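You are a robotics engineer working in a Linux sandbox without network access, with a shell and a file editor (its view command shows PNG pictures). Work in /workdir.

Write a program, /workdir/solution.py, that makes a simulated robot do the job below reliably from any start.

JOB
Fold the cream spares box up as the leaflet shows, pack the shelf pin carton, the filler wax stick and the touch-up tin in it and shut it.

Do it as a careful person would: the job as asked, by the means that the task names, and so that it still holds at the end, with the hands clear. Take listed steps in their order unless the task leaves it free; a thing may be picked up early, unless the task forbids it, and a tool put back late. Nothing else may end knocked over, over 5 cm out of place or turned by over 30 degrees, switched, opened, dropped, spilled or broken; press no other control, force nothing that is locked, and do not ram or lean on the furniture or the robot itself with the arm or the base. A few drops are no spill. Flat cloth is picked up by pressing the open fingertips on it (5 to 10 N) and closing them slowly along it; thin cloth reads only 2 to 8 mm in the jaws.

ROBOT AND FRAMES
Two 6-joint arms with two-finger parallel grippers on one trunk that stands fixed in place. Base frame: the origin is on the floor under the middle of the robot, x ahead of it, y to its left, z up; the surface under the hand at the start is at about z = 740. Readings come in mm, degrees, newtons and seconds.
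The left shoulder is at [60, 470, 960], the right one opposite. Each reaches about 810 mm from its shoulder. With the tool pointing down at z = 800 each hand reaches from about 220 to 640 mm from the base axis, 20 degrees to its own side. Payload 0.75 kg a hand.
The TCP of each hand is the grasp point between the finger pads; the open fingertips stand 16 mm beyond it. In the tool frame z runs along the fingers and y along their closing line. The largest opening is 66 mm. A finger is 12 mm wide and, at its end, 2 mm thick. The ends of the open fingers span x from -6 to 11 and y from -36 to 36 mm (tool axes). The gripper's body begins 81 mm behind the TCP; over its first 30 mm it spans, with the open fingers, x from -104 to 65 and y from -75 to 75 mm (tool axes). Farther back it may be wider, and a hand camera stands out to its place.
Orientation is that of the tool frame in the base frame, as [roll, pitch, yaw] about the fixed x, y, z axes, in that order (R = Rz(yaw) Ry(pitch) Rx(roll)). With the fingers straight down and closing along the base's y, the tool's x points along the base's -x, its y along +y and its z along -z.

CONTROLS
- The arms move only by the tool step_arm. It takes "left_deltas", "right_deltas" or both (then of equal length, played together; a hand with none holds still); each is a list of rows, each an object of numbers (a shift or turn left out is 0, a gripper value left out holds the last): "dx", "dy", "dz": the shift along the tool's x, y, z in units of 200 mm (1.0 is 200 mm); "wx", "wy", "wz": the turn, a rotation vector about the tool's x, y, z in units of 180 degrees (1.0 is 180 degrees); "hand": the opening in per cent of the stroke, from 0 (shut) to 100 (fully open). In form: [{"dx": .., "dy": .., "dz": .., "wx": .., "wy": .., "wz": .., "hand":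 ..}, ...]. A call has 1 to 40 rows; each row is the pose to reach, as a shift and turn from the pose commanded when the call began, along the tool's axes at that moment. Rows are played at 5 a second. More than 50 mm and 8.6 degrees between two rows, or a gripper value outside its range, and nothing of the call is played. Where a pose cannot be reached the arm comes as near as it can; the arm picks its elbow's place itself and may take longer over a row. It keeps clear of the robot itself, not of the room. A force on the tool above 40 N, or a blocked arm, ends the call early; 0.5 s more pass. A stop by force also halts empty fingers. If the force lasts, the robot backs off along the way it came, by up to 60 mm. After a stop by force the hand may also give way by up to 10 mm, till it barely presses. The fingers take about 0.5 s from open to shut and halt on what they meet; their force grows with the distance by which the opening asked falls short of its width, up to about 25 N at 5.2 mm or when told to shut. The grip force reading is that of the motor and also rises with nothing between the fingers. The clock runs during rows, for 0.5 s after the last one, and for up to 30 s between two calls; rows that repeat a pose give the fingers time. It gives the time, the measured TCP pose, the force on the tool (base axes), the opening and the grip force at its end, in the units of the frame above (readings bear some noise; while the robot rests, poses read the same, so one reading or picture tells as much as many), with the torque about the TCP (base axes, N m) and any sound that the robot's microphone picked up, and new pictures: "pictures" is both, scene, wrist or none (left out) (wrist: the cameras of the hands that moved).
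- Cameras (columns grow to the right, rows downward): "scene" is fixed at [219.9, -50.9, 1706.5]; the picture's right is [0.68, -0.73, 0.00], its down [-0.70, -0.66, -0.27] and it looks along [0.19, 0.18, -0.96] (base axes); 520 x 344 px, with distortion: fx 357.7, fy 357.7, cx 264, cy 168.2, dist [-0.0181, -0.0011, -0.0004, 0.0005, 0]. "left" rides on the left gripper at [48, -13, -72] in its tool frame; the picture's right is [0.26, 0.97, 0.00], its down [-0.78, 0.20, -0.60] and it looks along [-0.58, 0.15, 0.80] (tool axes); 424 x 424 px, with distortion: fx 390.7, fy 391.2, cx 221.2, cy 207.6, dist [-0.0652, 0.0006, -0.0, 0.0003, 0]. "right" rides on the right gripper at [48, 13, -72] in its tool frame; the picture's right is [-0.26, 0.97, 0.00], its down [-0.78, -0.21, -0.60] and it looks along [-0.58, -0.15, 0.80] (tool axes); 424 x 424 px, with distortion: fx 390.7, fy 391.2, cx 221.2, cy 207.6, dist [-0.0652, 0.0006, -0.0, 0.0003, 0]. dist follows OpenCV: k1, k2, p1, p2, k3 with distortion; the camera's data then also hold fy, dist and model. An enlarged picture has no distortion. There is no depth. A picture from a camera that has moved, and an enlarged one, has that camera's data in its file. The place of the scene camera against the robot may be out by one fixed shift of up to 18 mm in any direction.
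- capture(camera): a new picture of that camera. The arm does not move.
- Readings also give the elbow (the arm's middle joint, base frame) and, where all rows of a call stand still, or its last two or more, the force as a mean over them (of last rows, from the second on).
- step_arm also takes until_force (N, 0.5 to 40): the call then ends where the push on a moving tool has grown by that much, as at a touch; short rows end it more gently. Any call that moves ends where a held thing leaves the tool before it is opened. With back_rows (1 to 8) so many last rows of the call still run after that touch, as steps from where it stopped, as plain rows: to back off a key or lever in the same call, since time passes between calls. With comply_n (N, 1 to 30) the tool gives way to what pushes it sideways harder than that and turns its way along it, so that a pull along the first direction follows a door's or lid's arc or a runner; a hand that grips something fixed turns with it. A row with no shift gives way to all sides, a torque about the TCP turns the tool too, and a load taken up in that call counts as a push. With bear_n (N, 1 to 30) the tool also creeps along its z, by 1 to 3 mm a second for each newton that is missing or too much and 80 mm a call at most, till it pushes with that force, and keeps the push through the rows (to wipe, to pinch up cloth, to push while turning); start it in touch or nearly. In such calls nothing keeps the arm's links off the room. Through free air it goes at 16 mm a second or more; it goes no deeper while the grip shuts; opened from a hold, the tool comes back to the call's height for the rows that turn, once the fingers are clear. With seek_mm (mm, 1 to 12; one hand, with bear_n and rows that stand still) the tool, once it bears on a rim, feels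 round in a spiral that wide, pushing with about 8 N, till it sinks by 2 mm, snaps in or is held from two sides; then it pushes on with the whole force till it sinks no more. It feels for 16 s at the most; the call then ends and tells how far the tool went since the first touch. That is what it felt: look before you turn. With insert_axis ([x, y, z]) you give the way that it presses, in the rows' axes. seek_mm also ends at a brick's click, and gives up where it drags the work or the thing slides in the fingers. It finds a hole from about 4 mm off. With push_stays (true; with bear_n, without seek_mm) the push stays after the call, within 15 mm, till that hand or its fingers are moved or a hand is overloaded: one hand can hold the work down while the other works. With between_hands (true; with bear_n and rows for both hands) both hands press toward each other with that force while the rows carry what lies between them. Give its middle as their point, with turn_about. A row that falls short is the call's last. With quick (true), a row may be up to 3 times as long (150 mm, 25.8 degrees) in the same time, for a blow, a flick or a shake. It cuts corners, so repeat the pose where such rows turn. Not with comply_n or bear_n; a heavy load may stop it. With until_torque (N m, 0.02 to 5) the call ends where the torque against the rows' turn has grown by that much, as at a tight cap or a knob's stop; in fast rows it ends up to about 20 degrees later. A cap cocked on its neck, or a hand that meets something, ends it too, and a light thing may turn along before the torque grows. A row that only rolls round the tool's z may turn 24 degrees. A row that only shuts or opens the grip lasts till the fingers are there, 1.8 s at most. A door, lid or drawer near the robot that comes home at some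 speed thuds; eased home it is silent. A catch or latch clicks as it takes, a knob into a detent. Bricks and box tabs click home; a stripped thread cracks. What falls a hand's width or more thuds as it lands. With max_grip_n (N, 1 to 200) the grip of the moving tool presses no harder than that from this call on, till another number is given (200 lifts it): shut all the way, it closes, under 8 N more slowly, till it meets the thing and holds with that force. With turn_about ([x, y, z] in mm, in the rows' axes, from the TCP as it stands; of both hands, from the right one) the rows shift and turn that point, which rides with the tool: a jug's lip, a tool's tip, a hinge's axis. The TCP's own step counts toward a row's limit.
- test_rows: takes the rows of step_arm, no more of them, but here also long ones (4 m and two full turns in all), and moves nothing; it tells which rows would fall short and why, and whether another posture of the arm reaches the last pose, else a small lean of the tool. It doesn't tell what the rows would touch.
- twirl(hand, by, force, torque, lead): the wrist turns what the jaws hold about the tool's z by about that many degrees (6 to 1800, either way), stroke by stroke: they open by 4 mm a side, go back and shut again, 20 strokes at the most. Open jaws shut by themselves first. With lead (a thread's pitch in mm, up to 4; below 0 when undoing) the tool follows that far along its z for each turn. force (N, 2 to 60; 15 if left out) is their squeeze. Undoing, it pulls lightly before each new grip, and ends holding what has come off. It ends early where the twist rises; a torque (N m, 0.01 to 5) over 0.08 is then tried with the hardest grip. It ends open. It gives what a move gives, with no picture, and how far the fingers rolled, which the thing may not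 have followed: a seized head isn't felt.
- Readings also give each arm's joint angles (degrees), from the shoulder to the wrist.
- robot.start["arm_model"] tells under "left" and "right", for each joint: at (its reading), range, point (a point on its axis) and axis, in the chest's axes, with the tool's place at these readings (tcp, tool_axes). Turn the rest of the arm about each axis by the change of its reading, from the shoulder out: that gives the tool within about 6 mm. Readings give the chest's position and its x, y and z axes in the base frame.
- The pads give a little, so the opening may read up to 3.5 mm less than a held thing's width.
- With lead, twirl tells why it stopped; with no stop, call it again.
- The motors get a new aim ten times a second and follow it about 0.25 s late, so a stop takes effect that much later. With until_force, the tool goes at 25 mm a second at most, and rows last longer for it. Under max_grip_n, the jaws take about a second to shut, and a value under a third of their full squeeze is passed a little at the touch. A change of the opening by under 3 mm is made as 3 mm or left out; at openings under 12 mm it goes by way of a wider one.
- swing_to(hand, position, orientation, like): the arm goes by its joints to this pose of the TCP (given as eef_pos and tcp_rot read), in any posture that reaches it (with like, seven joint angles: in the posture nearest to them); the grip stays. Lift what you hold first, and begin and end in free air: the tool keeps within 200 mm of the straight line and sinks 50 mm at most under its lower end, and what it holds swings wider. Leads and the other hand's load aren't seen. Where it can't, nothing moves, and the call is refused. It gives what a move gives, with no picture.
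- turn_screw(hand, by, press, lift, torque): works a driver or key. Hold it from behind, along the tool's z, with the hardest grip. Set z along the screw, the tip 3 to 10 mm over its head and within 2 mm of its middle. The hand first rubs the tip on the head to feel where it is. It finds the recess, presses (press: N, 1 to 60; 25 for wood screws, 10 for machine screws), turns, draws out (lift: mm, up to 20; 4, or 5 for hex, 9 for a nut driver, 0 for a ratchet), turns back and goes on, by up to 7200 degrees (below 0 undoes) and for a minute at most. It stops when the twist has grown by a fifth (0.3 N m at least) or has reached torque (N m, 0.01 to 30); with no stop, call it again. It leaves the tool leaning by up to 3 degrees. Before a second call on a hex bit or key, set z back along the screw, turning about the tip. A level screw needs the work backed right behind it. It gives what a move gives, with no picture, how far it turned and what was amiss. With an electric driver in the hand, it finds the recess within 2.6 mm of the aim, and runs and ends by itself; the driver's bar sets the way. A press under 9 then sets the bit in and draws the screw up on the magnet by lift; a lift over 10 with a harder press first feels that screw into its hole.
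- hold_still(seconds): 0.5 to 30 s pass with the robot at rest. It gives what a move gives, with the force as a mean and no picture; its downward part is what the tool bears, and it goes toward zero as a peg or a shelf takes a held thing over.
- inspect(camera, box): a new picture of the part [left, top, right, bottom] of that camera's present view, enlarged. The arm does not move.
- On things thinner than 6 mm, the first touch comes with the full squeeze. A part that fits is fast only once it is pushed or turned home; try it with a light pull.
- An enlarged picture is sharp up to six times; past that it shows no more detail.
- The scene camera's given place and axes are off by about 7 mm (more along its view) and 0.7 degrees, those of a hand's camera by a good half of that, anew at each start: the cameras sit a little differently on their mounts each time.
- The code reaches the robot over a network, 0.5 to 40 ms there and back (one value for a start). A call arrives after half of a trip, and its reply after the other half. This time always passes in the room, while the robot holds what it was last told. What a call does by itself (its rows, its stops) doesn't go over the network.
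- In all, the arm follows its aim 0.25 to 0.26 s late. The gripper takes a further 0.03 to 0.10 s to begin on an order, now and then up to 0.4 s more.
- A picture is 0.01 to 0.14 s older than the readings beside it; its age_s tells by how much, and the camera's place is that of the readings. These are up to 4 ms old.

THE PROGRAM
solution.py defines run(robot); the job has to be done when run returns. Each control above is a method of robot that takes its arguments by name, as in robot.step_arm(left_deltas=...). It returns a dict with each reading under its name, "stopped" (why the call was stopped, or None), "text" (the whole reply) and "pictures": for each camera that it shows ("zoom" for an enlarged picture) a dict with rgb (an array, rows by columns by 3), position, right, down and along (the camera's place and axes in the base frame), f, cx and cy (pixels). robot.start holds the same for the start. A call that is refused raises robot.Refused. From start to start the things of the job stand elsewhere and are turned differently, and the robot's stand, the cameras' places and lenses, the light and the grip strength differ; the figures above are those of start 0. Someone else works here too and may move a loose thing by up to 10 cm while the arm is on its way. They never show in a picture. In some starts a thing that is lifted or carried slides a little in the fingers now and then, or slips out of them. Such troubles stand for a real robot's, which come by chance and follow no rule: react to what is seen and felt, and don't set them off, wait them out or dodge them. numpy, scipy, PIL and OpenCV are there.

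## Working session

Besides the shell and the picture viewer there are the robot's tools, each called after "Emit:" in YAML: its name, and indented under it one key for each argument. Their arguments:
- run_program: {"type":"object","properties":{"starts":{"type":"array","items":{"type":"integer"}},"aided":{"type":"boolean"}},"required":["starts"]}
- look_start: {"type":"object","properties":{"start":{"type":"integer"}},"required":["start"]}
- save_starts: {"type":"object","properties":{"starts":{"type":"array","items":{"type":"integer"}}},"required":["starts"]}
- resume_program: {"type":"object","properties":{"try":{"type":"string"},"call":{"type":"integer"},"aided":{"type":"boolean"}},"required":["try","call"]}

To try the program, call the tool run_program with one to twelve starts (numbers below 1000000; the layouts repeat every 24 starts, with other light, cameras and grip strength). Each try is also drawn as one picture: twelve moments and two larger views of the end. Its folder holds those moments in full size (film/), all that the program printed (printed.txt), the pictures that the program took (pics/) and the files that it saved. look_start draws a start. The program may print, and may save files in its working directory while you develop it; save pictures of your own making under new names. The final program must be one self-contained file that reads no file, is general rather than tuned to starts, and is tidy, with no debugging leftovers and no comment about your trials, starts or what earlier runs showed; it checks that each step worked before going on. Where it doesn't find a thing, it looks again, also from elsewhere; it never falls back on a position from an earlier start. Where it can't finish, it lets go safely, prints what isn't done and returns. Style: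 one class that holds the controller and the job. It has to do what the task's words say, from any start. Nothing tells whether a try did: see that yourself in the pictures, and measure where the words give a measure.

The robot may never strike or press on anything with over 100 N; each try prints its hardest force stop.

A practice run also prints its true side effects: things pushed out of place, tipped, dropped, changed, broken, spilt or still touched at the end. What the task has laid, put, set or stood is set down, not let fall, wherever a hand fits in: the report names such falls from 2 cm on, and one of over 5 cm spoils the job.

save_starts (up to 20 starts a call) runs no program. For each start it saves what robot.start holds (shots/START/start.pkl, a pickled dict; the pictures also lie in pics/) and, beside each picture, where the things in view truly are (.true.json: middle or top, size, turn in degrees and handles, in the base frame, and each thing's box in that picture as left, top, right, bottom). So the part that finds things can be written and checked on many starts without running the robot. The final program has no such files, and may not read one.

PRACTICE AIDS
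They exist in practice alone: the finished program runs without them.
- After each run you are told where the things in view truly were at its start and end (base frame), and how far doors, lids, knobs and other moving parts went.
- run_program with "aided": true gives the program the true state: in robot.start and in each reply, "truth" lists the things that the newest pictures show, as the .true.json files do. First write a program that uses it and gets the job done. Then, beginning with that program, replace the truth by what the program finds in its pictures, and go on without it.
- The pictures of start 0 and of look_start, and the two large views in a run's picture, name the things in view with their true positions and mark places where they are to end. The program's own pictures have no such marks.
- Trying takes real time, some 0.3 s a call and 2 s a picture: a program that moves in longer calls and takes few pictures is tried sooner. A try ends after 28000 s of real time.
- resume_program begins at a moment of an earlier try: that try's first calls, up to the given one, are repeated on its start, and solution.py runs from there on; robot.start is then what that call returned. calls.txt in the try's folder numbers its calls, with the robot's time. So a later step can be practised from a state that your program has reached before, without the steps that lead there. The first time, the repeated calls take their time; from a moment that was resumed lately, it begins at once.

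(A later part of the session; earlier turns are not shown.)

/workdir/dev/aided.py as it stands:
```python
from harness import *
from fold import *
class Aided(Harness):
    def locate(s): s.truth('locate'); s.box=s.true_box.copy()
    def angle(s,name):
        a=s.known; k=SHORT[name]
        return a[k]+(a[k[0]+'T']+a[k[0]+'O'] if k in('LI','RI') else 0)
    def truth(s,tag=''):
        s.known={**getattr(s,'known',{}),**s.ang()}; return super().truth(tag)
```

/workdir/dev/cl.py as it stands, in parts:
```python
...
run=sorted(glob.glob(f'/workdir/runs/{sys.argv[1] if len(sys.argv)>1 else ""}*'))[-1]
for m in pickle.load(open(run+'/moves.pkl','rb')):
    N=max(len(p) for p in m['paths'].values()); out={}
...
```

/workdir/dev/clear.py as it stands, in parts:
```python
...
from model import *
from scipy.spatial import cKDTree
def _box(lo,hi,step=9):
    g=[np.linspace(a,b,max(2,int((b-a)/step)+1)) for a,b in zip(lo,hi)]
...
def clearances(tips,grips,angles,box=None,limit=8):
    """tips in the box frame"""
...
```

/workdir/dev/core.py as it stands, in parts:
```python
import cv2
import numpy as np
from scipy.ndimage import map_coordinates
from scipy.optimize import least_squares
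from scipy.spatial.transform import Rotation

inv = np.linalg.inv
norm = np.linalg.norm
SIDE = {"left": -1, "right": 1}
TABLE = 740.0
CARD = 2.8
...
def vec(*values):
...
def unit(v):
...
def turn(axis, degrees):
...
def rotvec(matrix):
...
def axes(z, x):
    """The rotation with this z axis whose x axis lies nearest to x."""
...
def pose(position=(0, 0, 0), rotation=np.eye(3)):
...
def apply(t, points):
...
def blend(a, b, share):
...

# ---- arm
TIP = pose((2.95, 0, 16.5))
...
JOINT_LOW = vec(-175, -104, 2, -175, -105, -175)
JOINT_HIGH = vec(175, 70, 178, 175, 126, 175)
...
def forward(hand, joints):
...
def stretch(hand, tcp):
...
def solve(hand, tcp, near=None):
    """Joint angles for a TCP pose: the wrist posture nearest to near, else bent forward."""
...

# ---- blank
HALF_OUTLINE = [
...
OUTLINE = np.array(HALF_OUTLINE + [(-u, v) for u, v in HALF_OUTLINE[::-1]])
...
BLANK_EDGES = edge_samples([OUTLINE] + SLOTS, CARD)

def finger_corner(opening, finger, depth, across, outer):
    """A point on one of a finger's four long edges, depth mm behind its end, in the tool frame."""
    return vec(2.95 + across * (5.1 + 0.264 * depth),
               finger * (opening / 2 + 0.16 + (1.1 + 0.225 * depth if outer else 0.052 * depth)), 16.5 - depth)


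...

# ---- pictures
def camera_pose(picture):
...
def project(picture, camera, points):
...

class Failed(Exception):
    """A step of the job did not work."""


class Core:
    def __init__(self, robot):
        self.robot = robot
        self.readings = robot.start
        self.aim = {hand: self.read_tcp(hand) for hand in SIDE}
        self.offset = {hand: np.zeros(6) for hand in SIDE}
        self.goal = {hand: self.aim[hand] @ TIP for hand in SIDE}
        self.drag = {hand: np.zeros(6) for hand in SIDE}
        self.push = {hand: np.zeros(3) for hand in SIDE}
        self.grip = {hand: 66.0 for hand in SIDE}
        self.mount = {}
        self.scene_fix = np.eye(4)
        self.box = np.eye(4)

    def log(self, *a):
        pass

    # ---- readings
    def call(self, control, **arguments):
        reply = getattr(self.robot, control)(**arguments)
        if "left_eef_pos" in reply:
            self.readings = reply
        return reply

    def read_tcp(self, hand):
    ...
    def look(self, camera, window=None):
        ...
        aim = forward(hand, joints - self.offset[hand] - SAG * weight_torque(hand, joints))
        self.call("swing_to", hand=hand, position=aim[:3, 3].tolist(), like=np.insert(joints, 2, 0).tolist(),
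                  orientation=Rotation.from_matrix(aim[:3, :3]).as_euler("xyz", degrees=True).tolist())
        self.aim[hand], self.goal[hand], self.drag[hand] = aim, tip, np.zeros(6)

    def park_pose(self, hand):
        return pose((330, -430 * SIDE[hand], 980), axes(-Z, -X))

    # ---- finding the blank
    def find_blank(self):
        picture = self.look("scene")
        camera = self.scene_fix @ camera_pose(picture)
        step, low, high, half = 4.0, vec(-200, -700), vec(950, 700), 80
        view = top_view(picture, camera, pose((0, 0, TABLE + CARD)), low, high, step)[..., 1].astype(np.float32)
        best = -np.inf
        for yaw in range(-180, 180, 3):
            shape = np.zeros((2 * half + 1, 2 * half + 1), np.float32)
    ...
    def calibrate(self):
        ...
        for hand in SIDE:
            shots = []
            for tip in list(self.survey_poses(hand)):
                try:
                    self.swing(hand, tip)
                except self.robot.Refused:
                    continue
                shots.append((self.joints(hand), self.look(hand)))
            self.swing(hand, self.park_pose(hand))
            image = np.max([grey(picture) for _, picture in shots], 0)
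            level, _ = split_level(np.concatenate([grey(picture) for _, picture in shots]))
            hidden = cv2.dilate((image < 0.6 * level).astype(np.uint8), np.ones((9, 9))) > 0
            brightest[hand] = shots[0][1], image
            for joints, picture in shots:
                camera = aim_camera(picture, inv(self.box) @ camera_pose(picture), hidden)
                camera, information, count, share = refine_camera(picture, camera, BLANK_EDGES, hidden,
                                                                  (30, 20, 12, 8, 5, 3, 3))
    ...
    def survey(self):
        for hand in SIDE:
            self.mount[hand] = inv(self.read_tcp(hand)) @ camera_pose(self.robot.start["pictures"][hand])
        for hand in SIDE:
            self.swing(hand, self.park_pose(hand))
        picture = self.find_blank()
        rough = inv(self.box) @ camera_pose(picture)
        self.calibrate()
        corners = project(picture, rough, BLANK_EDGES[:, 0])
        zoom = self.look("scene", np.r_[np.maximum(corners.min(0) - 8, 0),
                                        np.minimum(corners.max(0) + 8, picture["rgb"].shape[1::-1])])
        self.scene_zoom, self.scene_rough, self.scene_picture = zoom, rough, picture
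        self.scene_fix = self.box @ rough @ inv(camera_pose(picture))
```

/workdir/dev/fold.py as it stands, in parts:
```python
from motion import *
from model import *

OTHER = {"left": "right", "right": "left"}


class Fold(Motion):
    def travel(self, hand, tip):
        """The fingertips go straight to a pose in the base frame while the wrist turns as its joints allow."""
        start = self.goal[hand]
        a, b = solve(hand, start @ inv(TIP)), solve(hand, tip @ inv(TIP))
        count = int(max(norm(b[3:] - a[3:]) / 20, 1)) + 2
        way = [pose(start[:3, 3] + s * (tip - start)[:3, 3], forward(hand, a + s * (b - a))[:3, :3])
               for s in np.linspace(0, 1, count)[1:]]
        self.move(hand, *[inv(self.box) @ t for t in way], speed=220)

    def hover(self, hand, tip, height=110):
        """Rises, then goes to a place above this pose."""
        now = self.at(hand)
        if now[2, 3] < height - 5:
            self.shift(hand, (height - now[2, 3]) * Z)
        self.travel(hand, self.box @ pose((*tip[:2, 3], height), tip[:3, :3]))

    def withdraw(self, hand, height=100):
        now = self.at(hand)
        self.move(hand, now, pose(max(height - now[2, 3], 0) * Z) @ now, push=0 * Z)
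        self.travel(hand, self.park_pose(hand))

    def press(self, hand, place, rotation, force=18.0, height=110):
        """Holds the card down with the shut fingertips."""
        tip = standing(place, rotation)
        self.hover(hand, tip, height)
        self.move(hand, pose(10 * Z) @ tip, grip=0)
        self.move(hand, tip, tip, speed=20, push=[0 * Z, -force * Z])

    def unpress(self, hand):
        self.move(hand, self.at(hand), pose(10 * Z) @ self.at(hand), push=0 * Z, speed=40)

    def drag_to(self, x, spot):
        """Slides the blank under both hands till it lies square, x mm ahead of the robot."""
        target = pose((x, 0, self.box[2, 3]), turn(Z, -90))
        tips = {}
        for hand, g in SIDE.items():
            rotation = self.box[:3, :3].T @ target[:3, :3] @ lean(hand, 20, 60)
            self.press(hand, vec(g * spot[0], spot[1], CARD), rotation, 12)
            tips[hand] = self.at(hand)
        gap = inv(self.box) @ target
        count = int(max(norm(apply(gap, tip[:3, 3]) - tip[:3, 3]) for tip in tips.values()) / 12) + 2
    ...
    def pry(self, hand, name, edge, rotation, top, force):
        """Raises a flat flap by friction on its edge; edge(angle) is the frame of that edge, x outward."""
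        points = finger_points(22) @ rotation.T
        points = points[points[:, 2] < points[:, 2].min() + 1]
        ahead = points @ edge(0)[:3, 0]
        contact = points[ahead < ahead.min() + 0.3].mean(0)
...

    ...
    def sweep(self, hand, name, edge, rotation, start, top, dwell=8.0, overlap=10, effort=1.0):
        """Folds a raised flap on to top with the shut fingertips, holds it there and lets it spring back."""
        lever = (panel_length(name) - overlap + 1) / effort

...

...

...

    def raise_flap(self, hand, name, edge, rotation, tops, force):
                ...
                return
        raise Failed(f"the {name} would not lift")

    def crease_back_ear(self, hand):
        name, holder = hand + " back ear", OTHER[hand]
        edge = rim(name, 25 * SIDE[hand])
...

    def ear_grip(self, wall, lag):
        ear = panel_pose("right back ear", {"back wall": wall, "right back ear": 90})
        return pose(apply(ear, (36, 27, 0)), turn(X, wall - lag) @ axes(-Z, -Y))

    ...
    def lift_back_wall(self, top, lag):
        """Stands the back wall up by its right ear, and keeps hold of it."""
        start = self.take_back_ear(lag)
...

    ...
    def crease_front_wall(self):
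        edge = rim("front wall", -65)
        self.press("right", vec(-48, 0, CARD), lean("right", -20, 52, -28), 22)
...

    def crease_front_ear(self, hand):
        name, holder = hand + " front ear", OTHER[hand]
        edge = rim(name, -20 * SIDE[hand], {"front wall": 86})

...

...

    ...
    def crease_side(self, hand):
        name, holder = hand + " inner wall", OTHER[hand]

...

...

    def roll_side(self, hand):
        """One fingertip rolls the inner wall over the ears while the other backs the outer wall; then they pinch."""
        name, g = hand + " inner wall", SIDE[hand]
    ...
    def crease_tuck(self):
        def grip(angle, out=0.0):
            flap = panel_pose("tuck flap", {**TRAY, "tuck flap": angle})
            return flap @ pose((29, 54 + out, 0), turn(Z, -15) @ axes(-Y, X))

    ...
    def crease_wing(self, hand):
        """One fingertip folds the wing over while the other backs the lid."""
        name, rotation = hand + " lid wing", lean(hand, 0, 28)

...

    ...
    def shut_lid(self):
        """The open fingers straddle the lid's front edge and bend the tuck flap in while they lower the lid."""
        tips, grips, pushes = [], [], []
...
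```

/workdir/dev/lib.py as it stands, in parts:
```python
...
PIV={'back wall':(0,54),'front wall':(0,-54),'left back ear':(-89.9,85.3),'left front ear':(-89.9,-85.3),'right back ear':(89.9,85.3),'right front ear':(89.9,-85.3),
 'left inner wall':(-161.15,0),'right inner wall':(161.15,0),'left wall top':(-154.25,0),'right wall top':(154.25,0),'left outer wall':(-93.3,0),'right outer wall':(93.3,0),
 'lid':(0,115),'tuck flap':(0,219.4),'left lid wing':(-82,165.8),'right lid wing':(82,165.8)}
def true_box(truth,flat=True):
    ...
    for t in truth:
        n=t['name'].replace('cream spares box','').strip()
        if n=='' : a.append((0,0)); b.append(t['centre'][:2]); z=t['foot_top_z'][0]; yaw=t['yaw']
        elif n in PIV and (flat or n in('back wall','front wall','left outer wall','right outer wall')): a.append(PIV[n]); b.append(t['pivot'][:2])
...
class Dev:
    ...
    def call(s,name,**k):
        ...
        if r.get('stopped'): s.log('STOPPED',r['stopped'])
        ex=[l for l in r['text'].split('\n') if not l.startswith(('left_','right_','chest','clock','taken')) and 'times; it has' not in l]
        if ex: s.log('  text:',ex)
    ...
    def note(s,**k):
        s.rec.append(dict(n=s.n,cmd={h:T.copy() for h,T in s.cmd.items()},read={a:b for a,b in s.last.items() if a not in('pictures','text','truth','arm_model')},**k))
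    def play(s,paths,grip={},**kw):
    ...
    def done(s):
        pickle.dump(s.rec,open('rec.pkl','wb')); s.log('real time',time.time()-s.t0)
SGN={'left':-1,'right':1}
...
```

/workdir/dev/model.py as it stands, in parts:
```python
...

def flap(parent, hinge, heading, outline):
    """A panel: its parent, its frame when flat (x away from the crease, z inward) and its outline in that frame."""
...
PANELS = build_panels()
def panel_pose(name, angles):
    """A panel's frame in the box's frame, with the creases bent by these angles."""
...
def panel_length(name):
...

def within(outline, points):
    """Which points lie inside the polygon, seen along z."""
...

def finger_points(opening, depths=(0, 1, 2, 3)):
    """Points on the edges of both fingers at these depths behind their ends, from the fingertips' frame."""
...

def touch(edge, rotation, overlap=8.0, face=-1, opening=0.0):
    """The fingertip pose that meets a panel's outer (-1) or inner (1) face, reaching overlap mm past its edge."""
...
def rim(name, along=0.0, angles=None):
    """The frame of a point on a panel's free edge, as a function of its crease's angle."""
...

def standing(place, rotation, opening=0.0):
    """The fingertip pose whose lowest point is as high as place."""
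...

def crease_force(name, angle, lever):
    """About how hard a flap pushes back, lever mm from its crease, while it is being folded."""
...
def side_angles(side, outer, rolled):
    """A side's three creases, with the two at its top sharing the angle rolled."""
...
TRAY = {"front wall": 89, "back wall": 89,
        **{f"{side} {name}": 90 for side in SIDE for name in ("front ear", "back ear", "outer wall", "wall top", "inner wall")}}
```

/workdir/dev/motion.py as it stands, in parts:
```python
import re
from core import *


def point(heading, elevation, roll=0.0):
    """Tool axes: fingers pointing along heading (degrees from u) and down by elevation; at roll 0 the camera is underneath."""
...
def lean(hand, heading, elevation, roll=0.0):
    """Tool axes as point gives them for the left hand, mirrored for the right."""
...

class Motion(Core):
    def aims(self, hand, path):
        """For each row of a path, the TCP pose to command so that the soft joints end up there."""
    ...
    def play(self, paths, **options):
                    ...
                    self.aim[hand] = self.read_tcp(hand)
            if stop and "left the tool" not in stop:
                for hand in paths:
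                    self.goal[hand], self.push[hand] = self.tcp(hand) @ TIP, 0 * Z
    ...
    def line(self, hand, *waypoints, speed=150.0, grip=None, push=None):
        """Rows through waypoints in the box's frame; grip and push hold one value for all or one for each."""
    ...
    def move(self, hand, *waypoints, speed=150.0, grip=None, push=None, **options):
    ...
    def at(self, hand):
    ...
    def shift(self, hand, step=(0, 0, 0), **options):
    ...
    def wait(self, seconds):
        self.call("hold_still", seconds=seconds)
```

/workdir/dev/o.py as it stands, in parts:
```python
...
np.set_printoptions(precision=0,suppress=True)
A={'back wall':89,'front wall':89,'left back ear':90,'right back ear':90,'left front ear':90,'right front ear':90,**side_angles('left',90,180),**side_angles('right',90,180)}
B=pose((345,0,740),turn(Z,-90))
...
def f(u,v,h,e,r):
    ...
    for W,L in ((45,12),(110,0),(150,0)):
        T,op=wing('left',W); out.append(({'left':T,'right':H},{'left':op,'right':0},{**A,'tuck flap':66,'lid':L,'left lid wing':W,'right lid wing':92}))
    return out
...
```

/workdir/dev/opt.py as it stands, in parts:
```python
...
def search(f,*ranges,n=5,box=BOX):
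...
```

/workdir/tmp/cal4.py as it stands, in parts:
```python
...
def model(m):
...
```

```bash
cd /workdir/dev && mkdir -p parts old && python3 - <<'E'
import re
core=open('core.py').read(); model=open('model.py').read(); motion=open('motion.py').read()
head=core[:core.index('# ---- pictures')]
head=head.replace('import cv2\n','import re\n\nimport cv2\n').replace('from scipy.spatial.transform','from scipy.spatial import cKDTree\nfrom scipy.spatial.transform')
helpers=head[:head.index('# ---- blank')]
helpers=helpers.replace('# ---- arm','''def lattice(low, high, step):
    lines = [np.linspace(a, b, int(np.ceil((b - a) / step)) + 1) for a, b in zip(low, high)]
    return np.stack(np.meshgrid(*lines), -1).reshape(-1, 3)


'''+model[model.index('def within'):model.index('def finger_points')]+'# ---- arm')
fingers=head[head.index('def finger_corner'):]
arm=motion[motion.index('def point'):motion.index('class Motion')]+fingers+model[model.index('def finger_points'):model.index('def touch')]+model[model.index('def standing'):model.index('def crease_force')]
arm+='''GRIPPER_BODY = np.vstack([lattice((-21, -75, -128), (15, 75, -97), 12), lattice((-107, -28, -142), (62, 28, -92), 12)])


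'''
open('parts/1_arm.py','w').write(helpers.replace('TABLE = 740.0','OTHER = {"left": "right", "right": "left"}\nTABLE = 740.0')+arm)
box=head[head.index('# ---- blank'):head.index('def finger_corner')]+model[model.index('def flap'):model.index('def within')]+model[model.index('def touch'):model.index('def standing')]+model[model.index('def crease_force'):]
box+='''

def panel_points(name):
    outline = PANELS[name][2]
    points = lattice(outline.min(0) + vec(0.1, 0.1, 0), outline.max(0) - vec(0.1, 0.1, 0), 5)
    return points[within(outline, points)]


def square(x):
    """The box's frame when it lies square, x mm ahead of the robot."""
    return pose((x, 0, TABLE), turn(Z, -90))


FLAT_X, FRONT_X, TRAY_X = 296, 412, 350
GATE = 270

# ---- things to pack: size, and place across the box
THINGS = {"shelf pin carton": (vec(62, 40, 18), -44), "filler wax stick": (vec(72, 20, 17), -4),
          "touch-up tin": (vec(49, 49, 20), 41)}


def is_round(name):
    return THINGS[name][0][0] == THINGS[name][0][1]


def thing_points(name):
    size = THINGS[name][0]
    points = lattice(size * vec(-0.5, -0.5, 0), size * vec(0.5, 0.5, 1), 5)
    if is_round(name):
        points[:, :2] /= np.maximum(2 * norm(points[:, :2], axis=1, keepdims=True) / size[0], 1)
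    return points


'''
open('parts/2_box.py','w').write(box)
open('parts/3_pictures.py','w').write(core[core.index('# ---- pictures'):core.index('class Failed')])
open('parts/5_sight.py','w').write(core[core.index('    # ---- finding the blank'):]+'\n')
ctl=core[core.index('class Failed'):core.index('    def park_pose')]+motion[motion.index('    def aims'):]
ctl=ctl.replace('class Core:','class BoxPacker:').replace('''        self.box = np.eye(4)
''','''        self.box = np.eye(4)
        self.angles = dict.fromkeys(list(PANELS)[1:], 0.0)
        self.things = {}
        self.load = {hand: 0.0 for hand in SIDE}
        self.clicks = 0
''').replace('''            self.readings = reply
''','''            self.readings = reply
        self.clicks += reply["text"].count("click")
''').replace('''            if stop and "left the tool" not in stop:
''','''            if any(self.opening(hand) < self.load[hand] - 8 for hand in paths):
                stop = "the thing slipped out of the fingers"
            if stop and "left the tool" not in stop:
''')
ctl+='''
    def travel(self, hand, tip):
        """The fingertips go straight to a pose while the wrist turns the way its joints allow."""
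        start, end = self.goal[hand], self.box @ tip
        a, b = solve(hand, start @ inv(TIP)), solve(hand, end @ inv(TIP))
        way = [pose(start[:3, 3] + s * (end - start)[:3, 3], forward(hand, a + s * (b - a))[:3, :3])
               for s in np.linspace(0, 1, int(norm(b[3:] - a[3:]) / 20) + 3)[1:]]
        self.move(hand, *[inv(self.box) @ t for t in way], speed=220)

    def gate(self, hand, tip):
        """The pose moved out to this hand's side, where the wrist can turn clear of the box."""
        return pose(SIDE[hand] * max(GATE - SIDE[hand] * tip[0, 3], 0) * X) @ tip

    def hover(self, hand, tip, height=110):
        """Goes to a place above this pose; from rest it comes in sideways, already turned."""
        above, now = pose((*tip[:2, 3], height), tip[:3, :3]), self.at(hand)
        if SIDE[hand] * now[0, 3] > GATE and now[2, 3] > 150:
            self.swing(hand, self.box @ pose(max(100 - height, 0) * Z) @ self.gate(hand, above))
            self.move(hand, above, speed=220)
            return
        if now[2, 3] < height - 5:
            self.shift(hand, (height - now[2, 3]) * Z)
        self.travel(hand, above)

    def park(self, hand, x=330):
        self.swing(hand, pose((x, -450 * SIDE[hand], 990), axes(-Z, -X)))

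    def withdraw(self, hand, height=100):
        """Rises, leaves sideways and rests where the hand's camera watches the box."""
        watch = square(TRAY_X) @ pose((320 * SIDE[hand], 20, 230), lean(hand, 0, 72))
        if np.allclose(self.goal[hand], watch):
            return
        now = self.at(hand)
        above = pose(max(height - now[2, 3], 0) * Z) @ now
        self.move(hand, now, above, self.gate(hand, above), push=0 * Z)
        self.swing(hand, watch)
        if self.grip[hand] < 66:
            self.shift(hand, grip=66)

    def let_go(self):
        for hand in SIDE:
            try:
                self.shift(hand, push=0 * Z)
                self.shift(hand, grip=min(max(self.opening(hand) + 8, 26), 66), max_grip_n=200)
                self.withdraw(hand, 125)
            except (Failed, self.robot.Refused) as trouble:
                print(f"The {hand} hand could not withdraw: {trouble}")

    def press(self, hand, place, rotation, force=18.0, height=110):
        """Holds the card down with the shut fingertips."""
        tip = standing(place, rotation)
        self.hover(hand, tip, height)
        self.move(hand, self.at(hand), self.at(hand), pose(10 * Z) @ tip, grip=0)
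        self.move(hand, tip, tip, speed=20, push=[0 * Z, -force * Z])

    def unpress(self, hand):
        self.move(hand, self.at(hand), pose(10 * Z) @ self.at(hand), push=0 * Z, speed=40)

'''
open('parts/4_control.py','w').write(ctl)
s=open('parts/5_sight.py').read().replace('self.swing(hand, self.park_pose(hand))','self.park(hand)')
open('parts/5_sight.py','w').write(s)
E
cat > parts/6_things.py <<'E'
    # ---- moving the things
    def room(self, hand, tip, opening, obstacles):
        """How much a fingertip pose has to spare, in mm or degrees, in each respect that limits it."""
        points = apply(tip, np.vstack([GRIPPER_BODY, finger_points(opening, range(0, 60, 8))]))
        tcp, (x, _, z) = self.box @ tip @ inv(TIP), apply(self.box, points).T
        joints, reach = solve(hand, tcp), stretch(hand, tcp)
        return np.r_[585 - reach, reach - 190, joints - JOINT_LOW - 5, JOINT_HIGH - joints - 5, joints[4] - 15,
                     np.maximum(x - 182, z - 840).min(),
                     (max(self.far, tcp[0, 3] + 40) + 0.7 * (z - TABLE) - x).min(),
                     3 * (obstacles.query(points, distance_upper_bound=30)[0].min() - 3)]

    def plan_transfer(self, name, places, tilts):
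        """The hand, its hold on the thing, its opening and the place that leave the most room, if any will do."""
        cloud = np.vstack([apply(panel_pose(panel, self.angles), panel_points(panel)) for panel in PANELS]
                          + [apply(self.thing(other), thing_points(other)) for other in self.things if other != name])
        obstacles, width = cKDTree(cloud[cloud[:, 2] > CARD]), THINGS[name][0][1]
        holds = [pose(6 * Z, point(heading, 90 - tilt, 180))
                 for heading in range(0, 360, 30 if is_round(name) else 180) for tilt in tilts]
        least, best = np.inf, None
        for hand, hold, slack in product(SIDE, holds, (24, 10)):
            taking = np.r_[self.room(hand, self.thing(name) @ hold, min(width + slack, 66), obstacles), slack - 8]
            for place in places if taking.min() > 0 else []:
                room = np.r_[taking, self.room(hand, place @ hold, width + 6, obstacles)]
                cost = np.exp(-room / 10).sum() + norm((place - self.thing(name))[:3, 3]) / 1000
                if room.min() > 0 and cost < least:
                    least, best = cost, (hand, hold, min(width + slack, 66), place)
        return best

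    def transfer(self, name, hand, hold, opening, place):
        """Takes a thing and sets it down at a place; returns at once if it is no longer where it was seen."""
        width, seen = THINGS[name][0][1], self.thing(name)
        self.hover(hand, seen @ hold @ pose(20 * X), 80)
        if not self.sight_thing(name, hand) or abs(apply(self.thing(name) - seen, 40 * X)).max() > 12:
            return
        start, end = self.thing(name) @ hold, place @ hold
        self.move(hand, pose(60 * Z) @ start, pose(25 * Z) @ start, grip=opening)
        self.move(hand, start, speed=40)
        self.move(hand, start, start, start, grip=0, max_grip_n=8)
        if abs(self.opening(hand) - width) > 7:
            raise Failed(f"the fingers missed the {name}")
        self.load[hand] = width
        lift = pose((80 if max(self.angles.values()) > 10 else 28) * Z)
        try:
            self.move(hand, lift @ start, speed=100)
            if abs(end[0, 3]) < GATE:
                self.travel(hand, self.gate(hand, lift @ end))
            self.move(hand, lift @ end)
            self.move(hand, pose(8 * Z) @ end, speed=80)
            self.move(hand, pose(-Z) @ end, speed=20)
            self.things[name] = self.box @ place
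        except Failed:
            if self.opening(hand) > width - 8:
                self.hover(hand, start, (lift @ start)[2, 3])
                self.move(hand, start, speed=40)
            raise
        finally:
            self.load[hand] = 0.0
        self.shift(hand, grip=width + 6, max_grip_n=200)
        self.shift(hand, 20 * Z, speed=50)

    def work_area(self):
        """The outlines that the blank will cover on its way, each with the margin to be kept round it."""
        def hull(*frames):
            return cv2.convexHull(np.vstack([OUTLINE @ f[:2, :2].T + f[:2, 3] for f in frames]).astype(np.float32))

        return [(hull(square(FLAT_X), square(FRONT_X)), 45)] + [
            (hull(blend(self.box, square(FLAT_X), share)), 0) for share in np.linspace(0.2, 1, 5)]

    def space_at(self, name, frame):
        """How far a thing at this frame is from being in the way."""
        corners = cv2.convexHull(apply(frame, thing_points(name))[:, :2].astype(np.float32))[:, 0]
        return min(-cv2.pointPolygonTest(outline, corner.tolist(), True) - margin
                   for outline, margin in self.work_area() for corner in corners)

    def set_aside(self, name):
        now, places = self.things[name], []
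        others = [frame[:3, 3] for other, frame in self.things.items() if other != name]
        for spot in lattice((290, 300, TABLE), (530, 420, TABLE), 40) * vec(1, np.sign(now[1, 3]), 1):
            frame = pose(spot, now[:3, :3])
            if self.space_at(name, frame) > 15 and all(norm(spot - o) > 100 for o in others) and self.is_table(spot):
                places.append(inv(self.box) @ frame)
        plan = self.plan_transfer(name, places, (-25, 0, 25))
        if plan is None:
            raise Failed(f"there is no way to move the {name}")
        self.transfer(name, *plan)

    def is_clear(self, name):
        self.find_thing(name)
        return self.space_at(name, self.things[name]) > 0

    def pack(self, name):
        plan = self.plan_transfer(name, [pose((THINGS[name][1], 4, CARD), turn(Z, 90))], (20,))
        if plan is None:
            self.set_aside(name)
        else:
            self.transfer(name, *plan)

    def is_packed(self, name):
        self.find_thing(name)
        return (abs(apply(self.thing(name), thing_points(name)) - 4 * Y) < vec(75, 48, 60)).all()

E
cat > parts/7_fold.py <<'E'
    # ---- moving the box
    def is_square(self, x, slack=6.0):
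        self.locate()
        gap = inv(self.box) @ square(x)
        return norm(gap[:2, 3]) < slack and abs(rotvec(gap[:3, :3])[2]) < slack / 3

    def drag_blank(self):
        """Slides the flat blank under both hands till it lies square before the robot."""
        gap, tips, paths = inv(self.box) @ square(FLAT_X), {}, {}
        gap[2, 3] = 0
        for hand, g in SIDE.items():
            self.press(hand, vec(g * 112, 84, CARD), gap[:3, :3] @ lean(hand, 10, 60), 12)
            tips[hand] = self.at(hand)
        count = int(max(norm(apply(gap, tip[:3, 3]) - tip[:3, 3]) for tip in tips.values()) / 12) + 2
        for hand, tip in tips.items():
            way = [pose(apply(blend(np.eye(4), gap, s), tip[:3, 3]), tip[:3, :3]) for s in np.linspace(0, 1, count)]
            pull = 5 * unit(way[-1][:3, 3] - way[-2][:3, 3])
            paths[hand] = self.line(hand, *way, way[-1], push=pull - 12 * Z)
        self.play(paths)
        self.play({hand: self.line(hand, self.at(hand), pose(15 * Z) @ self.at(hand), push=0 * Z) for hand in SIDE})
        self.box = self.box @ gap

    def carry_box(self, hand, x):
        """Slides the box by what this hand pinches till it lies square."""
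        gap = inv(self.box) @ square(x)
        gap[2, 3] = 0
        self.move(hand, gap @ self.at(hand), speed=80)
        self.box = self.box @ gap

    def ear_grip(self, wall, lag):
        ear = panel_pose("right back ear", {"back wall": wall, "right back ear": 90})
        return pose(apply(ear, (36, 27, 0)), turn(X, wall - lag) @ axes(-Z, -Y))

    def take_back_ear(self, lag):
        tip = self.ear_grip(self.angles["back wall"], lag)
        self.hover("right", tip, 100)
        self.move("right", pose(30 * Z) @ tip, grip=36)
        self.move("right", tip, speed=60)
        self.shift("right", grip=0)

    def carry_by_ear(self, x):
        self.take_back_ear(30)
        self.carry_box("right", x)
        self.shift("right", grip=30)

    @contextmanager
    def holding_front_wall(self, hand, force=12.0):
        """The inner finger stays close to the wall, and the gripper's body clear of the lid."""
        tip = pose((15 * SIDE[hand], -54, 11), lean(hand, 90, 90, 90))
        way = [pose(step) @ tip for step in ((0, -45, 62), (0, -25, 62), (0, -25, 5))]
        self.hover(hand, way[0], way[0][2, 3])
        self.move(hand, *way[1:], grip=66, speed=100)
        try:
            self.move(hand, pose(-12 * Y) @ tip, tip, grip=[34, 10], speed=40)
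            self.shift(hand, grip=0)
            self.shift(hand, push=-force * Z)
            self.locate()
            yield
        finally:
            self.shift(hand, push=0 * Z)
            self.shift(hand, grip=20)
            self.move(hand, way[2], grip=[66], speed=30)
            self.move(hand, way[1], way[0], speed=100)

    def carry_tray(self):
        with self.holding_front_wall("right", 0):
            self.carry_box("right", TRAY_X)

    # ---- creasing
    def slope(self, name):
        return np.degrees(np.arccos(np.clip(panel_pose(name, self.angles)[2, 2], -1, 1)))

    def is_bent(self, name, least):
        self.locate(name)
        return self.angles[name] > least

    def pry(self, hand, name, edge, rotation, top, force):
        """Raises a flat flap by friction on its edge; edge(angle) is the frame of that edge, x outward."""
        points = finger_points(22) @ rotation.T
        points = points[points[:, 2] < points[:, 2].min() + 1]
        ahead = points @ edge(0)[:3, 0]
        contact = points[ahead < ahead.min() + 0.3].mean(0)
        contact[2] = points[:, 2].min() + CARD / 2

        def place(angle, out, up=0.0):
            return pose(apply(edge(angle), (out, 0, 0)) - contact + up * Z, rotation)

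        def push(angle, share=1.0):
            return edge(angle)[:3, :3] @ vec(-force, 0, share * crease_force(name, angle, panel_length(name)))

        self.move(hand, place(0, 10, 25), place(0, 8, 7), grip=22)
        self.move(hand, place(0, 5, 1), place(0, 3), speed=15)
        sink = np.clip(self.tip(hand)[2, 3] - place(0, 3)[2, 3], -0.5, 2.5)
        self.move(hand, place(0, -1.5, -sink), speed=12)
        holder = OTHER[hand]
        hold = self.push[holder] @ self.box[:3, :3]
        self.play({hand: self.line(hand, self.at(hand), push=push(0) - 1.5 * Z),
                   holder: self.line(holder, self.at(holder), push=hold - 0.45 * push(0))})
        angles = np.r_[1.5, 3, 4.5, 6, np.linspace(8, top, int(top / 6) + 1)]
        self.move(hand, *[place(a, -1.5) for a in angles], push=list(map(push, angles)))
        self.wait(6)
        angles = top * np.linspace(1, 0.45, 5)
        self.move(hand, *[place(a, -1.5) for a in angles], push=[push(a, 2 * a / top - 1) for a in angles])
        self.play({hand: self.line(hand, place(angles[-1], 0), place(angles[-1], 10), push=0 * Z, speed=40),
                   holder: self.line(holder, self.at(holder), push=hold)})

    def raise_flap(self, hand, name, edge, rotation, tops, force):
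        self.hover(hand, pose(edge(0)[:3, 3], rotation), 80)
        self.locate()
        for top in tops * 3:
            if self.slope(name) > 8:
                break
            self.pry(hand, name, edge, rotation, top, force)
            self.locate(name)
        if self.slope(name) <= 8:
            raise Failed(f"the {name} would not lift")

    def sweep(self, hand, name, edge, rotation, start, top, overlap=10, effort=1.0):
        """Folds a raised flap on to top with the shut fingertips, holds it there and lets it spring back."""
        lever = (panel_length(name) - overlap + 1) / effort

        def place(angle, out=0.0):
            tip = touch(edge(angle) @ pose(out * X), rotation(angle), overlap)
            tip[2, 3] = max(tip[2, 3], standing(Z, rotation(angle))[2, 3])
            return tip

        def force(angle, share=1.0):
            return edge(angle)[:3, :3] @ vec(-3 if angle < 50 else 0, 0, crease_force(name, angle, lever)) * share

        self.move(hand, place(start - 6, 18), grip=0)
        self.move(hand, place(start - 6), place(start), speed=50)
        angles = np.linspace(start, top, int((top - start) / 9) + 2)
        self.move(hand, *map(place, angles), push=[force(a) for a in angles])
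        self.wait(8)
        angles = np.linspace(top, 0.45 * top, int(top / 20) + 1)
        self.move(hand, *map(place, angles), push=[force(a, max(2 * a / top - 1.3, 0)) for a in angles])

    def crease_back_ear(self, hand):
        name, holder = hand + " back ear", OTHER[hand]
        edge = rim(name, 25 * SIDE[hand])
        self.press(holder, vec(30 * SIDE[holder], 80, CARD), lean(holder, 55, 60))
        self.raise_flap(hand, name, edge, lean(hand, 0, 76, -90), [45], 11)
        self.sweep(hand, name, edge, lambda a: lean(hand, 0, 60, -90), self.angles[name], 170)

    def lift_back_wall(self, top, lag):
        """Stands the back wall up by its right ear, and keeps hold of it."""
        self.take_back_ear(lag)
        self.move("right", *[self.ear_grip(a, lag) for a in np.linspace(self.angles["back wall"], top, 12)], push=-9 * Z)
        self.angles["back wall"] = top

    def crease_back_wall(self):
        self.press("left", vec(-45, 10, CARD), lean("left", 45, 60))
        self.locate()
        self.lift_back_wall(72, 30)
        self.wait(5)
        self.move("right", *[self.ear_grip(a, 30) for a in (64, 56, 48, 40)], push=0 * Z)
        self.shift("right", grip=30)

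    def crease_front_wall(self):
        edge = rim("front wall", -65)
        self.press("right", vec(-48, 0, CARD), lean("right", -20, 52, -28), 22)
        self.raise_flap("left", "front wall", edge, point(90, 73, 90), [11, 50], 12)
        self.unpress("right")
        self.press("right", vec(-20, 22, CARD), lean("right", -16, 67, -48), 22, 30)
        self.locate()
        first, last = pose(rotation=point(90, 72, 90)), pose(rotation=turn(Y, -45) @ point(90, 93, 89))
        self.sweep("left", "front wall", edge, lambda a: blend(first, last, np.interp(a, (40, 120), (0, 1)))[:3, :3],
                   self.angles["front wall"], 146)

    def crease_front_ear(self, hand):
        name, holder = hand + " front ear", OTHER[hand]
        edge, start = rim(name, -20 * SIDE[hand], {"front wall": 86}), self.angles[name] - 9

        def rotation(angle):
            return turn(np.cross(edge(angle)[:3, 2], Z), 22) @ lean(hand, 45, 90)

        self.press(holder, vec(125 * SIDE[holder], 0, CARD), lean(holder, 10, 55))
        self.locate()
        self.hover(hand, touch(edge(start - 7), rotation(start)), 90)
        self.sweep(hand, name, edge, rotation, start, 158)
        edge, upright = rim("front wall", 60 * SIDE[hand]), turn(X, 20) @ lean(hand, 45, 90)
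        self.hover(hand, touch(edge(65), upright), 80)
        self.move(hand, touch(edge(65), upright), touch(edge(90), upright), speed=50, push=[0 * Y, 2 * Y])
        self.move(hand, touch(edge(75), upright), push=0 * Y)

    # ---- the sides
    def crease_side(self, hand):
        name, holder = hand + " inner wall", OTHER[hand]

        def edge(outer, rolled):
            return pose(-5 * Y) @ panel_pose(name, side_angles(hand, outer, rolled)) @ pose(panel_length(name) * X)

        self.press(holder, vec(32 * SIDE[holder], -6, CARD), lean(holder, 30, 71, 75))
        if self.slope(name) < 55:
            self.raise_flap(hand, name, lambda a: edge(0, a), lean(hand, 0, 78, -90), [45], 11)
            self.sweep(hand, name, lambda a: edge(np.clip(a - 30, 0, 90), a - np.clip(a - 30, 0, 90)),
                       lambda a: lean(hand, 0, np.interp(a, (40, 100), (55, 42)), -90), self.slope(name), 135, 20, 0.4)
            self.shift(hand, 30 * SIDE[hand] * X)

    def roll_side(self, hand):
        """One fingertip rolls the inner wall over the ears while the other backs the outer wall; then they pinch."""
        name, g = hand + " inner wall", SIDE[hand]
        tips, grips, pushes = [], [], []
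        for angle in np.r_[np.arange(70, 180, 10), np.arange(180, 241, 6)]:
            outer = min(angle - 30, 90)
            wall = panel_pose(name, side_angles(hand, outer, angle - outer))
            rotation = turn(X, 10) @ lean(hand, 0, np.interp(angle, (190, 240), (78, 90)), 90)
            contact = apply(wall, (40, 0, -CARD / 2)) - 9 * Y
            grips.append(min(94.7 - g * contact[0] + np.interp(angle, (120, 165, 185), (60, 14, 0)), 62))
            tips.append(pose(contact + grips[-1] / 2 * rotation[:, 1] * np.sign(g * rotation[0, 1]), rotation))
            pushes.append(wall[:3, 2] * np.interp(angle, (80, 150), (0, 2.5)))

        def straddle(opening):
            return pose((g * (94.7 - opening / 2), -5, 9), rotation)

        self.travel(hand, pose(35 * g * X) @ tips[0])
        self.locate(hand + " outer wall")
        self.move(hand, pose(15 * g * X) @ tips[0], tips[0], grip=62)
        self.move(hand, *tips, grip=grips, push=pushes)
        self.move(hand, straddle(34), grip=[34], push=0 * Z, speed=40)
        self.move(hand, *map(straddle, (28, 22, 16, 10, 10)), grip=[28, 22, 15, 6, 0])
        self.shift(hand, push=-27 * Z)
        self.shift(hand, push=0 * Z)
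        self.shift(hand, grip=30)

    def seat_side(self, hand):
        """Presses on the wall's top till its tabs click into the base."""
        for v in (-22, 0, -35):
            if self.is_locked(hand):
                return
            self.press(hand, vec(SIDE[hand] * 88, v, 64.5), turn(X, 10) @ lean(hand, 15, 90), 25, 85)
            self.unpress(hand)

    def is_locked(self, hand):
        return self.clicks >= (2 if hand == "left" else 4)

    def fold_side(self, hand):
        self.crease_side(hand)
        if hand == "left":
            self.unpress("right")
            self.lift_back_wall(88, 54)
        self.roll_side(hand)
        if hand == "left":
            self.shift("right", grip=30, push=0 * Z)
        self.rest()
        self.locate()
        self.seat_side(hand)

    # ---- the lid
    def crease_tuck(self):
        def grip(angle, out=0.0):
            flap = panel_pose("tuck flap", {**TRAY, "tuck flap": angle})
            return flap @ pose((29, 54 + out, 0), turn(Z, -15) @ axes(-Y, X))

        start = self.angles["tuck flap"]
        with self.holding_front_wall("right"):
            self.hover("left", grip(start, 100), grip(start)[2, 3])
            self.move("left", grip(start, 40), grip(start), grip=60, speed=80)
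            self.shift("left", grip=0)
            self.move("left", *map(grip, np.linspace(start, 112, 17)))
            self.wait(8)
            self.move("left", *map(grip, np.linspace(112, 64, 8)))
            self.move("left", grip(64), grip(64), grip(64, 100), grip=25)

    def crease_wing(self, hand):
        """One fingertip folds the wing over while the other backs the lid."""
        name, rotation = hand + " lid wing", lean(hand, 0, 28)

        def rows(angles):
            points = [apply(panel_pose(name, {**TRAY, name: a}), (41, 0, -CARD / 2)) for a in angles]
            grips = [np.clip(56.5 - p[1] + np.interp(a, (75, 110), (18, 0)), 0, 62) for a, p in zip(angles, points)]
            return [pose((p[0], p[1] + g / 2, 114), rotation) for p, g in zip(points, grips)], grips

        with self.holding_front_wall(OTHER[hand]):
            tips, grips = rows(np.linspace(0, 153, 18))
            self.hover(hand, pose((50 * SIDE[hand], 25, 0)) @ tips[0], 114)
            self.move(hand, self.at(hand), self.at(hand), pose(25 * Y) @ tips[0], grip=grips[0])
            self.move(hand, *tips, grip=grips)
            self.wait(8)
            tips, grips = rows(np.linspace(145, 75, 8))
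            self.move(hand, *tips, grip=grips)
            self.shift(hand, 70 * SIDE[hand] * X)

    def shut_lid(self):
        """The open fingers straddle the lid's front edge and bend the tuck flap in while they lower the lid."""
        tips, grips, pushes = [], [], []
        for lid, tuck in [(0, a) for a in range(55, 105, 8)] + [(a, 114) for a in range(4, 77, 4)]:
            angles = {**TRAY, "lid": lid, "tuck flap": tuck}
            top, flap = panel_pose("lid", angles), panel_pose("tuck flap", angles)
            rotation = point(90, np.interp(lid, (0, 48, 76), (72, 86, 58)), 90)
            across = rotation[:, 1] * np.sign(rotation[1, 1])
            contact = apply(flap, (32, 20, -CARD / 2))
            span = (apply(top, (0, 0, -CARD / 2)) - contact) @ top[:3, 2] / (across @ top[:3, 2])
            grips.append(span + np.interp(lid, (0, 12), (10, 0)))
            tips.append(pose(contact + grips[-1] / 2 * across, rotation))
            pushes.append(np.interp(tuck, (60, 110), (0, 4)) * flap[:3, 2] + np.interp(lid, (0, 20), (0, 5)) * top[:3, 2])
        self.press("right", vec(90.5, 0, 64), lean("right", 0, 45, -90), 22, 85)
        self.locate()
        self.hover("left", tips[0], tips[0][2, 3] + 25)
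        self.move("left", *tips, grip=grips, push=pushes)
        heel = contact + grips[-1] * across
        way = [pose(heel - s * 8 * Z, point(90, 58 + 32 * s, 90)) for s in np.linspace(0, 1, 5)[1:]]
        self.move("left", *[t @ pose(-grips[-1] / 2 * across @ rotation) for t in way], push=-6 * Z)
        self.shift("left", 40 * Z, push=0 * Z)
        self.withdraw("left")
        if not self.is_bent("lid", 60) or not self.is_bent("tuck flap", 80):
            raise Failed("the tuck flap did not go in")
        self.press("left", vec(-20, -35, 63), point(90, 80, 90), 12)
        self.wait(10)

E
cat > parts/8_run.py <<'E'
    # ---- the job
    def rest(self):
        for hand in SIDE:
            self.withdraw(hand)

    def steps(self):
        """Each step's name, what does it and what tells that it is done."""
        def crease(name, least, action, *arguments):
            return "fold the " + name, partial(action, *arguments), partial(self.is_bent, name, least)

        def slide(x):
            return "slide the box into reach", partial(self.carry_by_ear, x), partial(self.is_square, x, 9)

        straighten = "straighten the box", self.carry_tray, partial(self.is_square, TRAY_X, 14)
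        return [*[("move aside the " + n, partial(self.set_aside, n), partial(self.is_clear, n)) for n in THINGS],
                ("lay the blank square", self.drag_blank, partial(self.is_square, FLAT_X)),
                *[crease(hand + " back ear", 78, self.crease_back_ear, hand) for hand in SIDE],
                crease("back wall", 27, self.crease_back_wall),
                slide(FRONT_X),
                crease("front wall", 76, self.crease_front_wall),
                *[crease(hand + " front ear", 78, self.crease_front_ear, hand) for hand in SIDE],
                slide(TRAY_X),
                *[(f"lock the {h} side", partial(self.fold_side, h), partial(self.is_locked, h)) for h in SIDE],
                straighten,
                *[("pack the " + n, partial(self.pack, n), partial(self.is_packed, n)) for n in THINGS],
                crease("tuck flap", 48, self.crease_tuck),
                *[crease(hand + " lid wing", 80, self.crease_wing, hand) for hand in SIDE],
                straighten,
                ("shut the lid", self.shut_lid, partial(self.is_bent, "lid", 84))]

    def attempt(self, name, action, done):
        for _ in range(4):
            if done():
                return
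            try:
                action()
                self.rest()
            except (Failed, self.robot.Refused) as trouble:
                print(f"Trouble while trying to {name}: {trouble}")
                self.let_go()
        if not done():
            raise Failed("could not " + name)

    def work(self):
        steps = self.steps()
        try:
            self.survey()
            self.rest()
            while steps:
                self.attempt(*steps[0])
                steps.pop(0)
        except (Failed, self.robot.Refused) as trouble:
            self.let_go()
            print(f"Stopped: {trouble}. Not done: {'; '.join(step[0] for step in steps)}.")
        else:
            print("The box is folded, packed and shut.")


def run(robot):
    BoxPacker(robot).work()
E
sed -i 's/^import re$/import re\nfrom contextlib import contextmanager\nfrom functools import partial\nfrom itertools import product/' parts/1_arm.py
cat >> parts/5_sight.py <<'E'
    def thing(self, name):
        """Where a thing was last seen, in the box's frame."""
        return inv(self.box) @ self.things[name]

E
sed -i 's/^        self.scene_fix = self.box @ rough @ inv(camera_pose(picture))/&\n        self.far = apply(self.box, BLANK_EDGES[:, 0])[:, 0].max() + 40/' parts/5_sight.py
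cat > build.sh <<'E'
#!/bin/bash
cd /workdir/dev && cat parts/[1-8]_*.py > job.py && python3 -c "import job"
E
chmod +x build.sh; ./build.sh; mv core.py model.py motion.py fold.py aided.py harness.py vis.py exp_main.py o.py old/
sed -i 's/^from model import \*/from job import */' clear.py; sed -i '/^from motion/d' opt.py
cat > harness.py <<'E'
"""Dev only: logging, records, checkpoints, truth-based sight."""
import pickle, time, os, glob, traceback, sys
from lib import true_box
from job import *
SHORT={'back wall':'BW','front wall':'FW','left back ear':'LBE','left front ear':'LFE','right back ear':'RBE','right front ear':'RFE','left inner wall':'LI','right inner wall':'RI','left wall top':'LT','right wall top':'RT','left outer wall':'LO','right outer wall':'RO','lid':'LID','tuck flap':'TUCK','left lid wing':'LW','right lid wing':'RW'}
def where(n=3): return '/'.join([f.name for f in traceback.extract_stack() if f.filename.endswith('job.py') and f.name not in('work','attempt','move','shift','play','call','look','__enter__','__exit__','<listcomp>')][-n:])
class Harness(BoxPacker):
    stop_after=None; tries=9
    def __init__(s,robot):
        s._f=open('log.txt','w'); s._t0=time.time(); s._rec=[]; s._moves=[]; s.n=0; s._truth=None; s.known={}; s.items={}; s.step=0; s.raw_box=None
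        super().__init__(robot); s.note(robot.start); s.resumed=None
        if robot.start.get('clock',0)>0:
            key=s._key(robot.start); fs=sorted(glob.glob(f'/workdir/runs/*/ck_*_{key}.pkl'))
            if not fs:
                st=os.getcwd().split('_start')[-1].split('_')[0]
                fs=sorted(glob.glob(f'/workdir/runs/*_start{st}/ck_*.pkl'),key=lambda f:(-round(abs(float(f.split('_')[-2])-robot.start['clock']),0),f))
            s.__dict__.update(pickle.load(open(fs[-1],'rb'))); s.resumed=fs[-1]; s.log('resumed',fs[-1],key)
    def _key(s,r): return f"{r['clock']:.1f}_{round(r['left_eef_pos'][0])}"
    def log(s,*a):
        np.set_printoptions(precision=1,suppress=True,linewidth=250)
        print(f"[{s.n} {s.readings.get('clock',0):.0f}s]",*[round(float(x),2) if isinstance(x,(float,np.floating)) else x for x in a],file=s._f,flush=True)
    def note(s,r):
        t=r.get('truth')
        if not t: return
        s._truth=t; s.known.update({x['name'][17:]:x['now'] for x in t if 'now' in x}); s.items.update({x['name']:x for x in t if x['name'] in THINGS})
        b=[x for x in t if x['name']=='cream spares box']
        if b: s.raw_box=true_box(t,all(abs(a)<2 for a in s.known.values())); s.tilt=b[0]['tilt']
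    def true_box(s): return s.gauge@s.raw_box
    def true_thing(s,n): x=s.items[n]; return s.gauge@pose((*x['centre'][:2],x['foot_top_z'][0]),turn(Z,x['yaw']))
    def call(s,control,**k):
        try: r=super().call(control,**k)
        except s.robot.Refused as e: s.n+=1; s.log('! REFUSED',control,where(),e); raise
        s.n+=1; s.note(r)
        if r.get('stopped'): s.log('! STOPPED',where(),r['stopped'])
        ex=[l for l in r['text'].split('\n') if not l.startswith(('left_','right_','chest','clock','taken')) and 'times; it has' not in l and 'joints allow' not in l and (r.get('stopped') or '##') not in l]
        if ex: s.log('! text:',where(),ex)
        for c,p in (r.get('pictures') or {}).items():
            s._rec.append(dict(n=s.n,cam=k.get('camera',c),pic=p,known=dict(s.known),items=dict(s.items),raw_box=s.raw_box,gauge=getattr(s,'gauge',None),angles=dict(s.angles),things=dict(s.things),read={a:b for a,b in s.readings.items() if a not in('pictures','text','truth','arm_model')},box=s.box.copy(),offset=dict(s.offset),mount=dict(s.mount),scene_fix=s.scene_fix.copy(),tag=getattr(s,'tag',None),where=where(),step=s.step))
        return r
    def play(s,paths,**k):
        a0=dict(s.known); b0=s.raw_box; start={h:(s.goal[h],0,s.grip[h]) for h in SIDE}
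        try: return super().play(paths,**k)
        finally:
            s._moves.append(dict(n=s.n,where=where(),box=s.box.copy(),paths={h:[start[h]]+list(paths.get(h,[])) for h in SIDE},a0=a0,a1=dict(s.known)))
            o=[]
            for h in paths:
                T=s.tip(h); o+=[h[0],T[:3,3],'e',T[:3,3]-s.at(h)[:3,3],'F',(s.box[:3,:3].T@s.readings[h+'_force']).round().astype(int),'w',s.opening(h)]
            o+=[f'{SHORT[k]}={v:.0f}' for k,v in s.known.items() if abs(v-a0.get(k,0))>1.2]
            if b0 is not None:
                D=inv(b0)@s.raw_box
                if norm(D[:2,3])>1.5 or abs(D[1,0])>.012 or s.tilt>1: o+=['BOXMOVE',D[:2,3],rotvec(D[:3,:3])[2],'tilt',s.tilt]
            s.log(' .',where(),*o)
    def attempt(s,name,action,done):
        count=[0]
        def act():
            count[0]+=1
            if count[0]>s.tries: raise KeyError('dev: too many tries')
            s.log('DO',name,count[0])
            try: action()
            except Exception as e: s.log('! FAIL',repr(e)[:200],[f'{x.name}:{x.lineno}' for x in traceback.extract_tb(e.__traceback__)][1:]); raise
        a0=dict(s.known); super().attempt(name,act,done); s.step+=1
        if count[0]:
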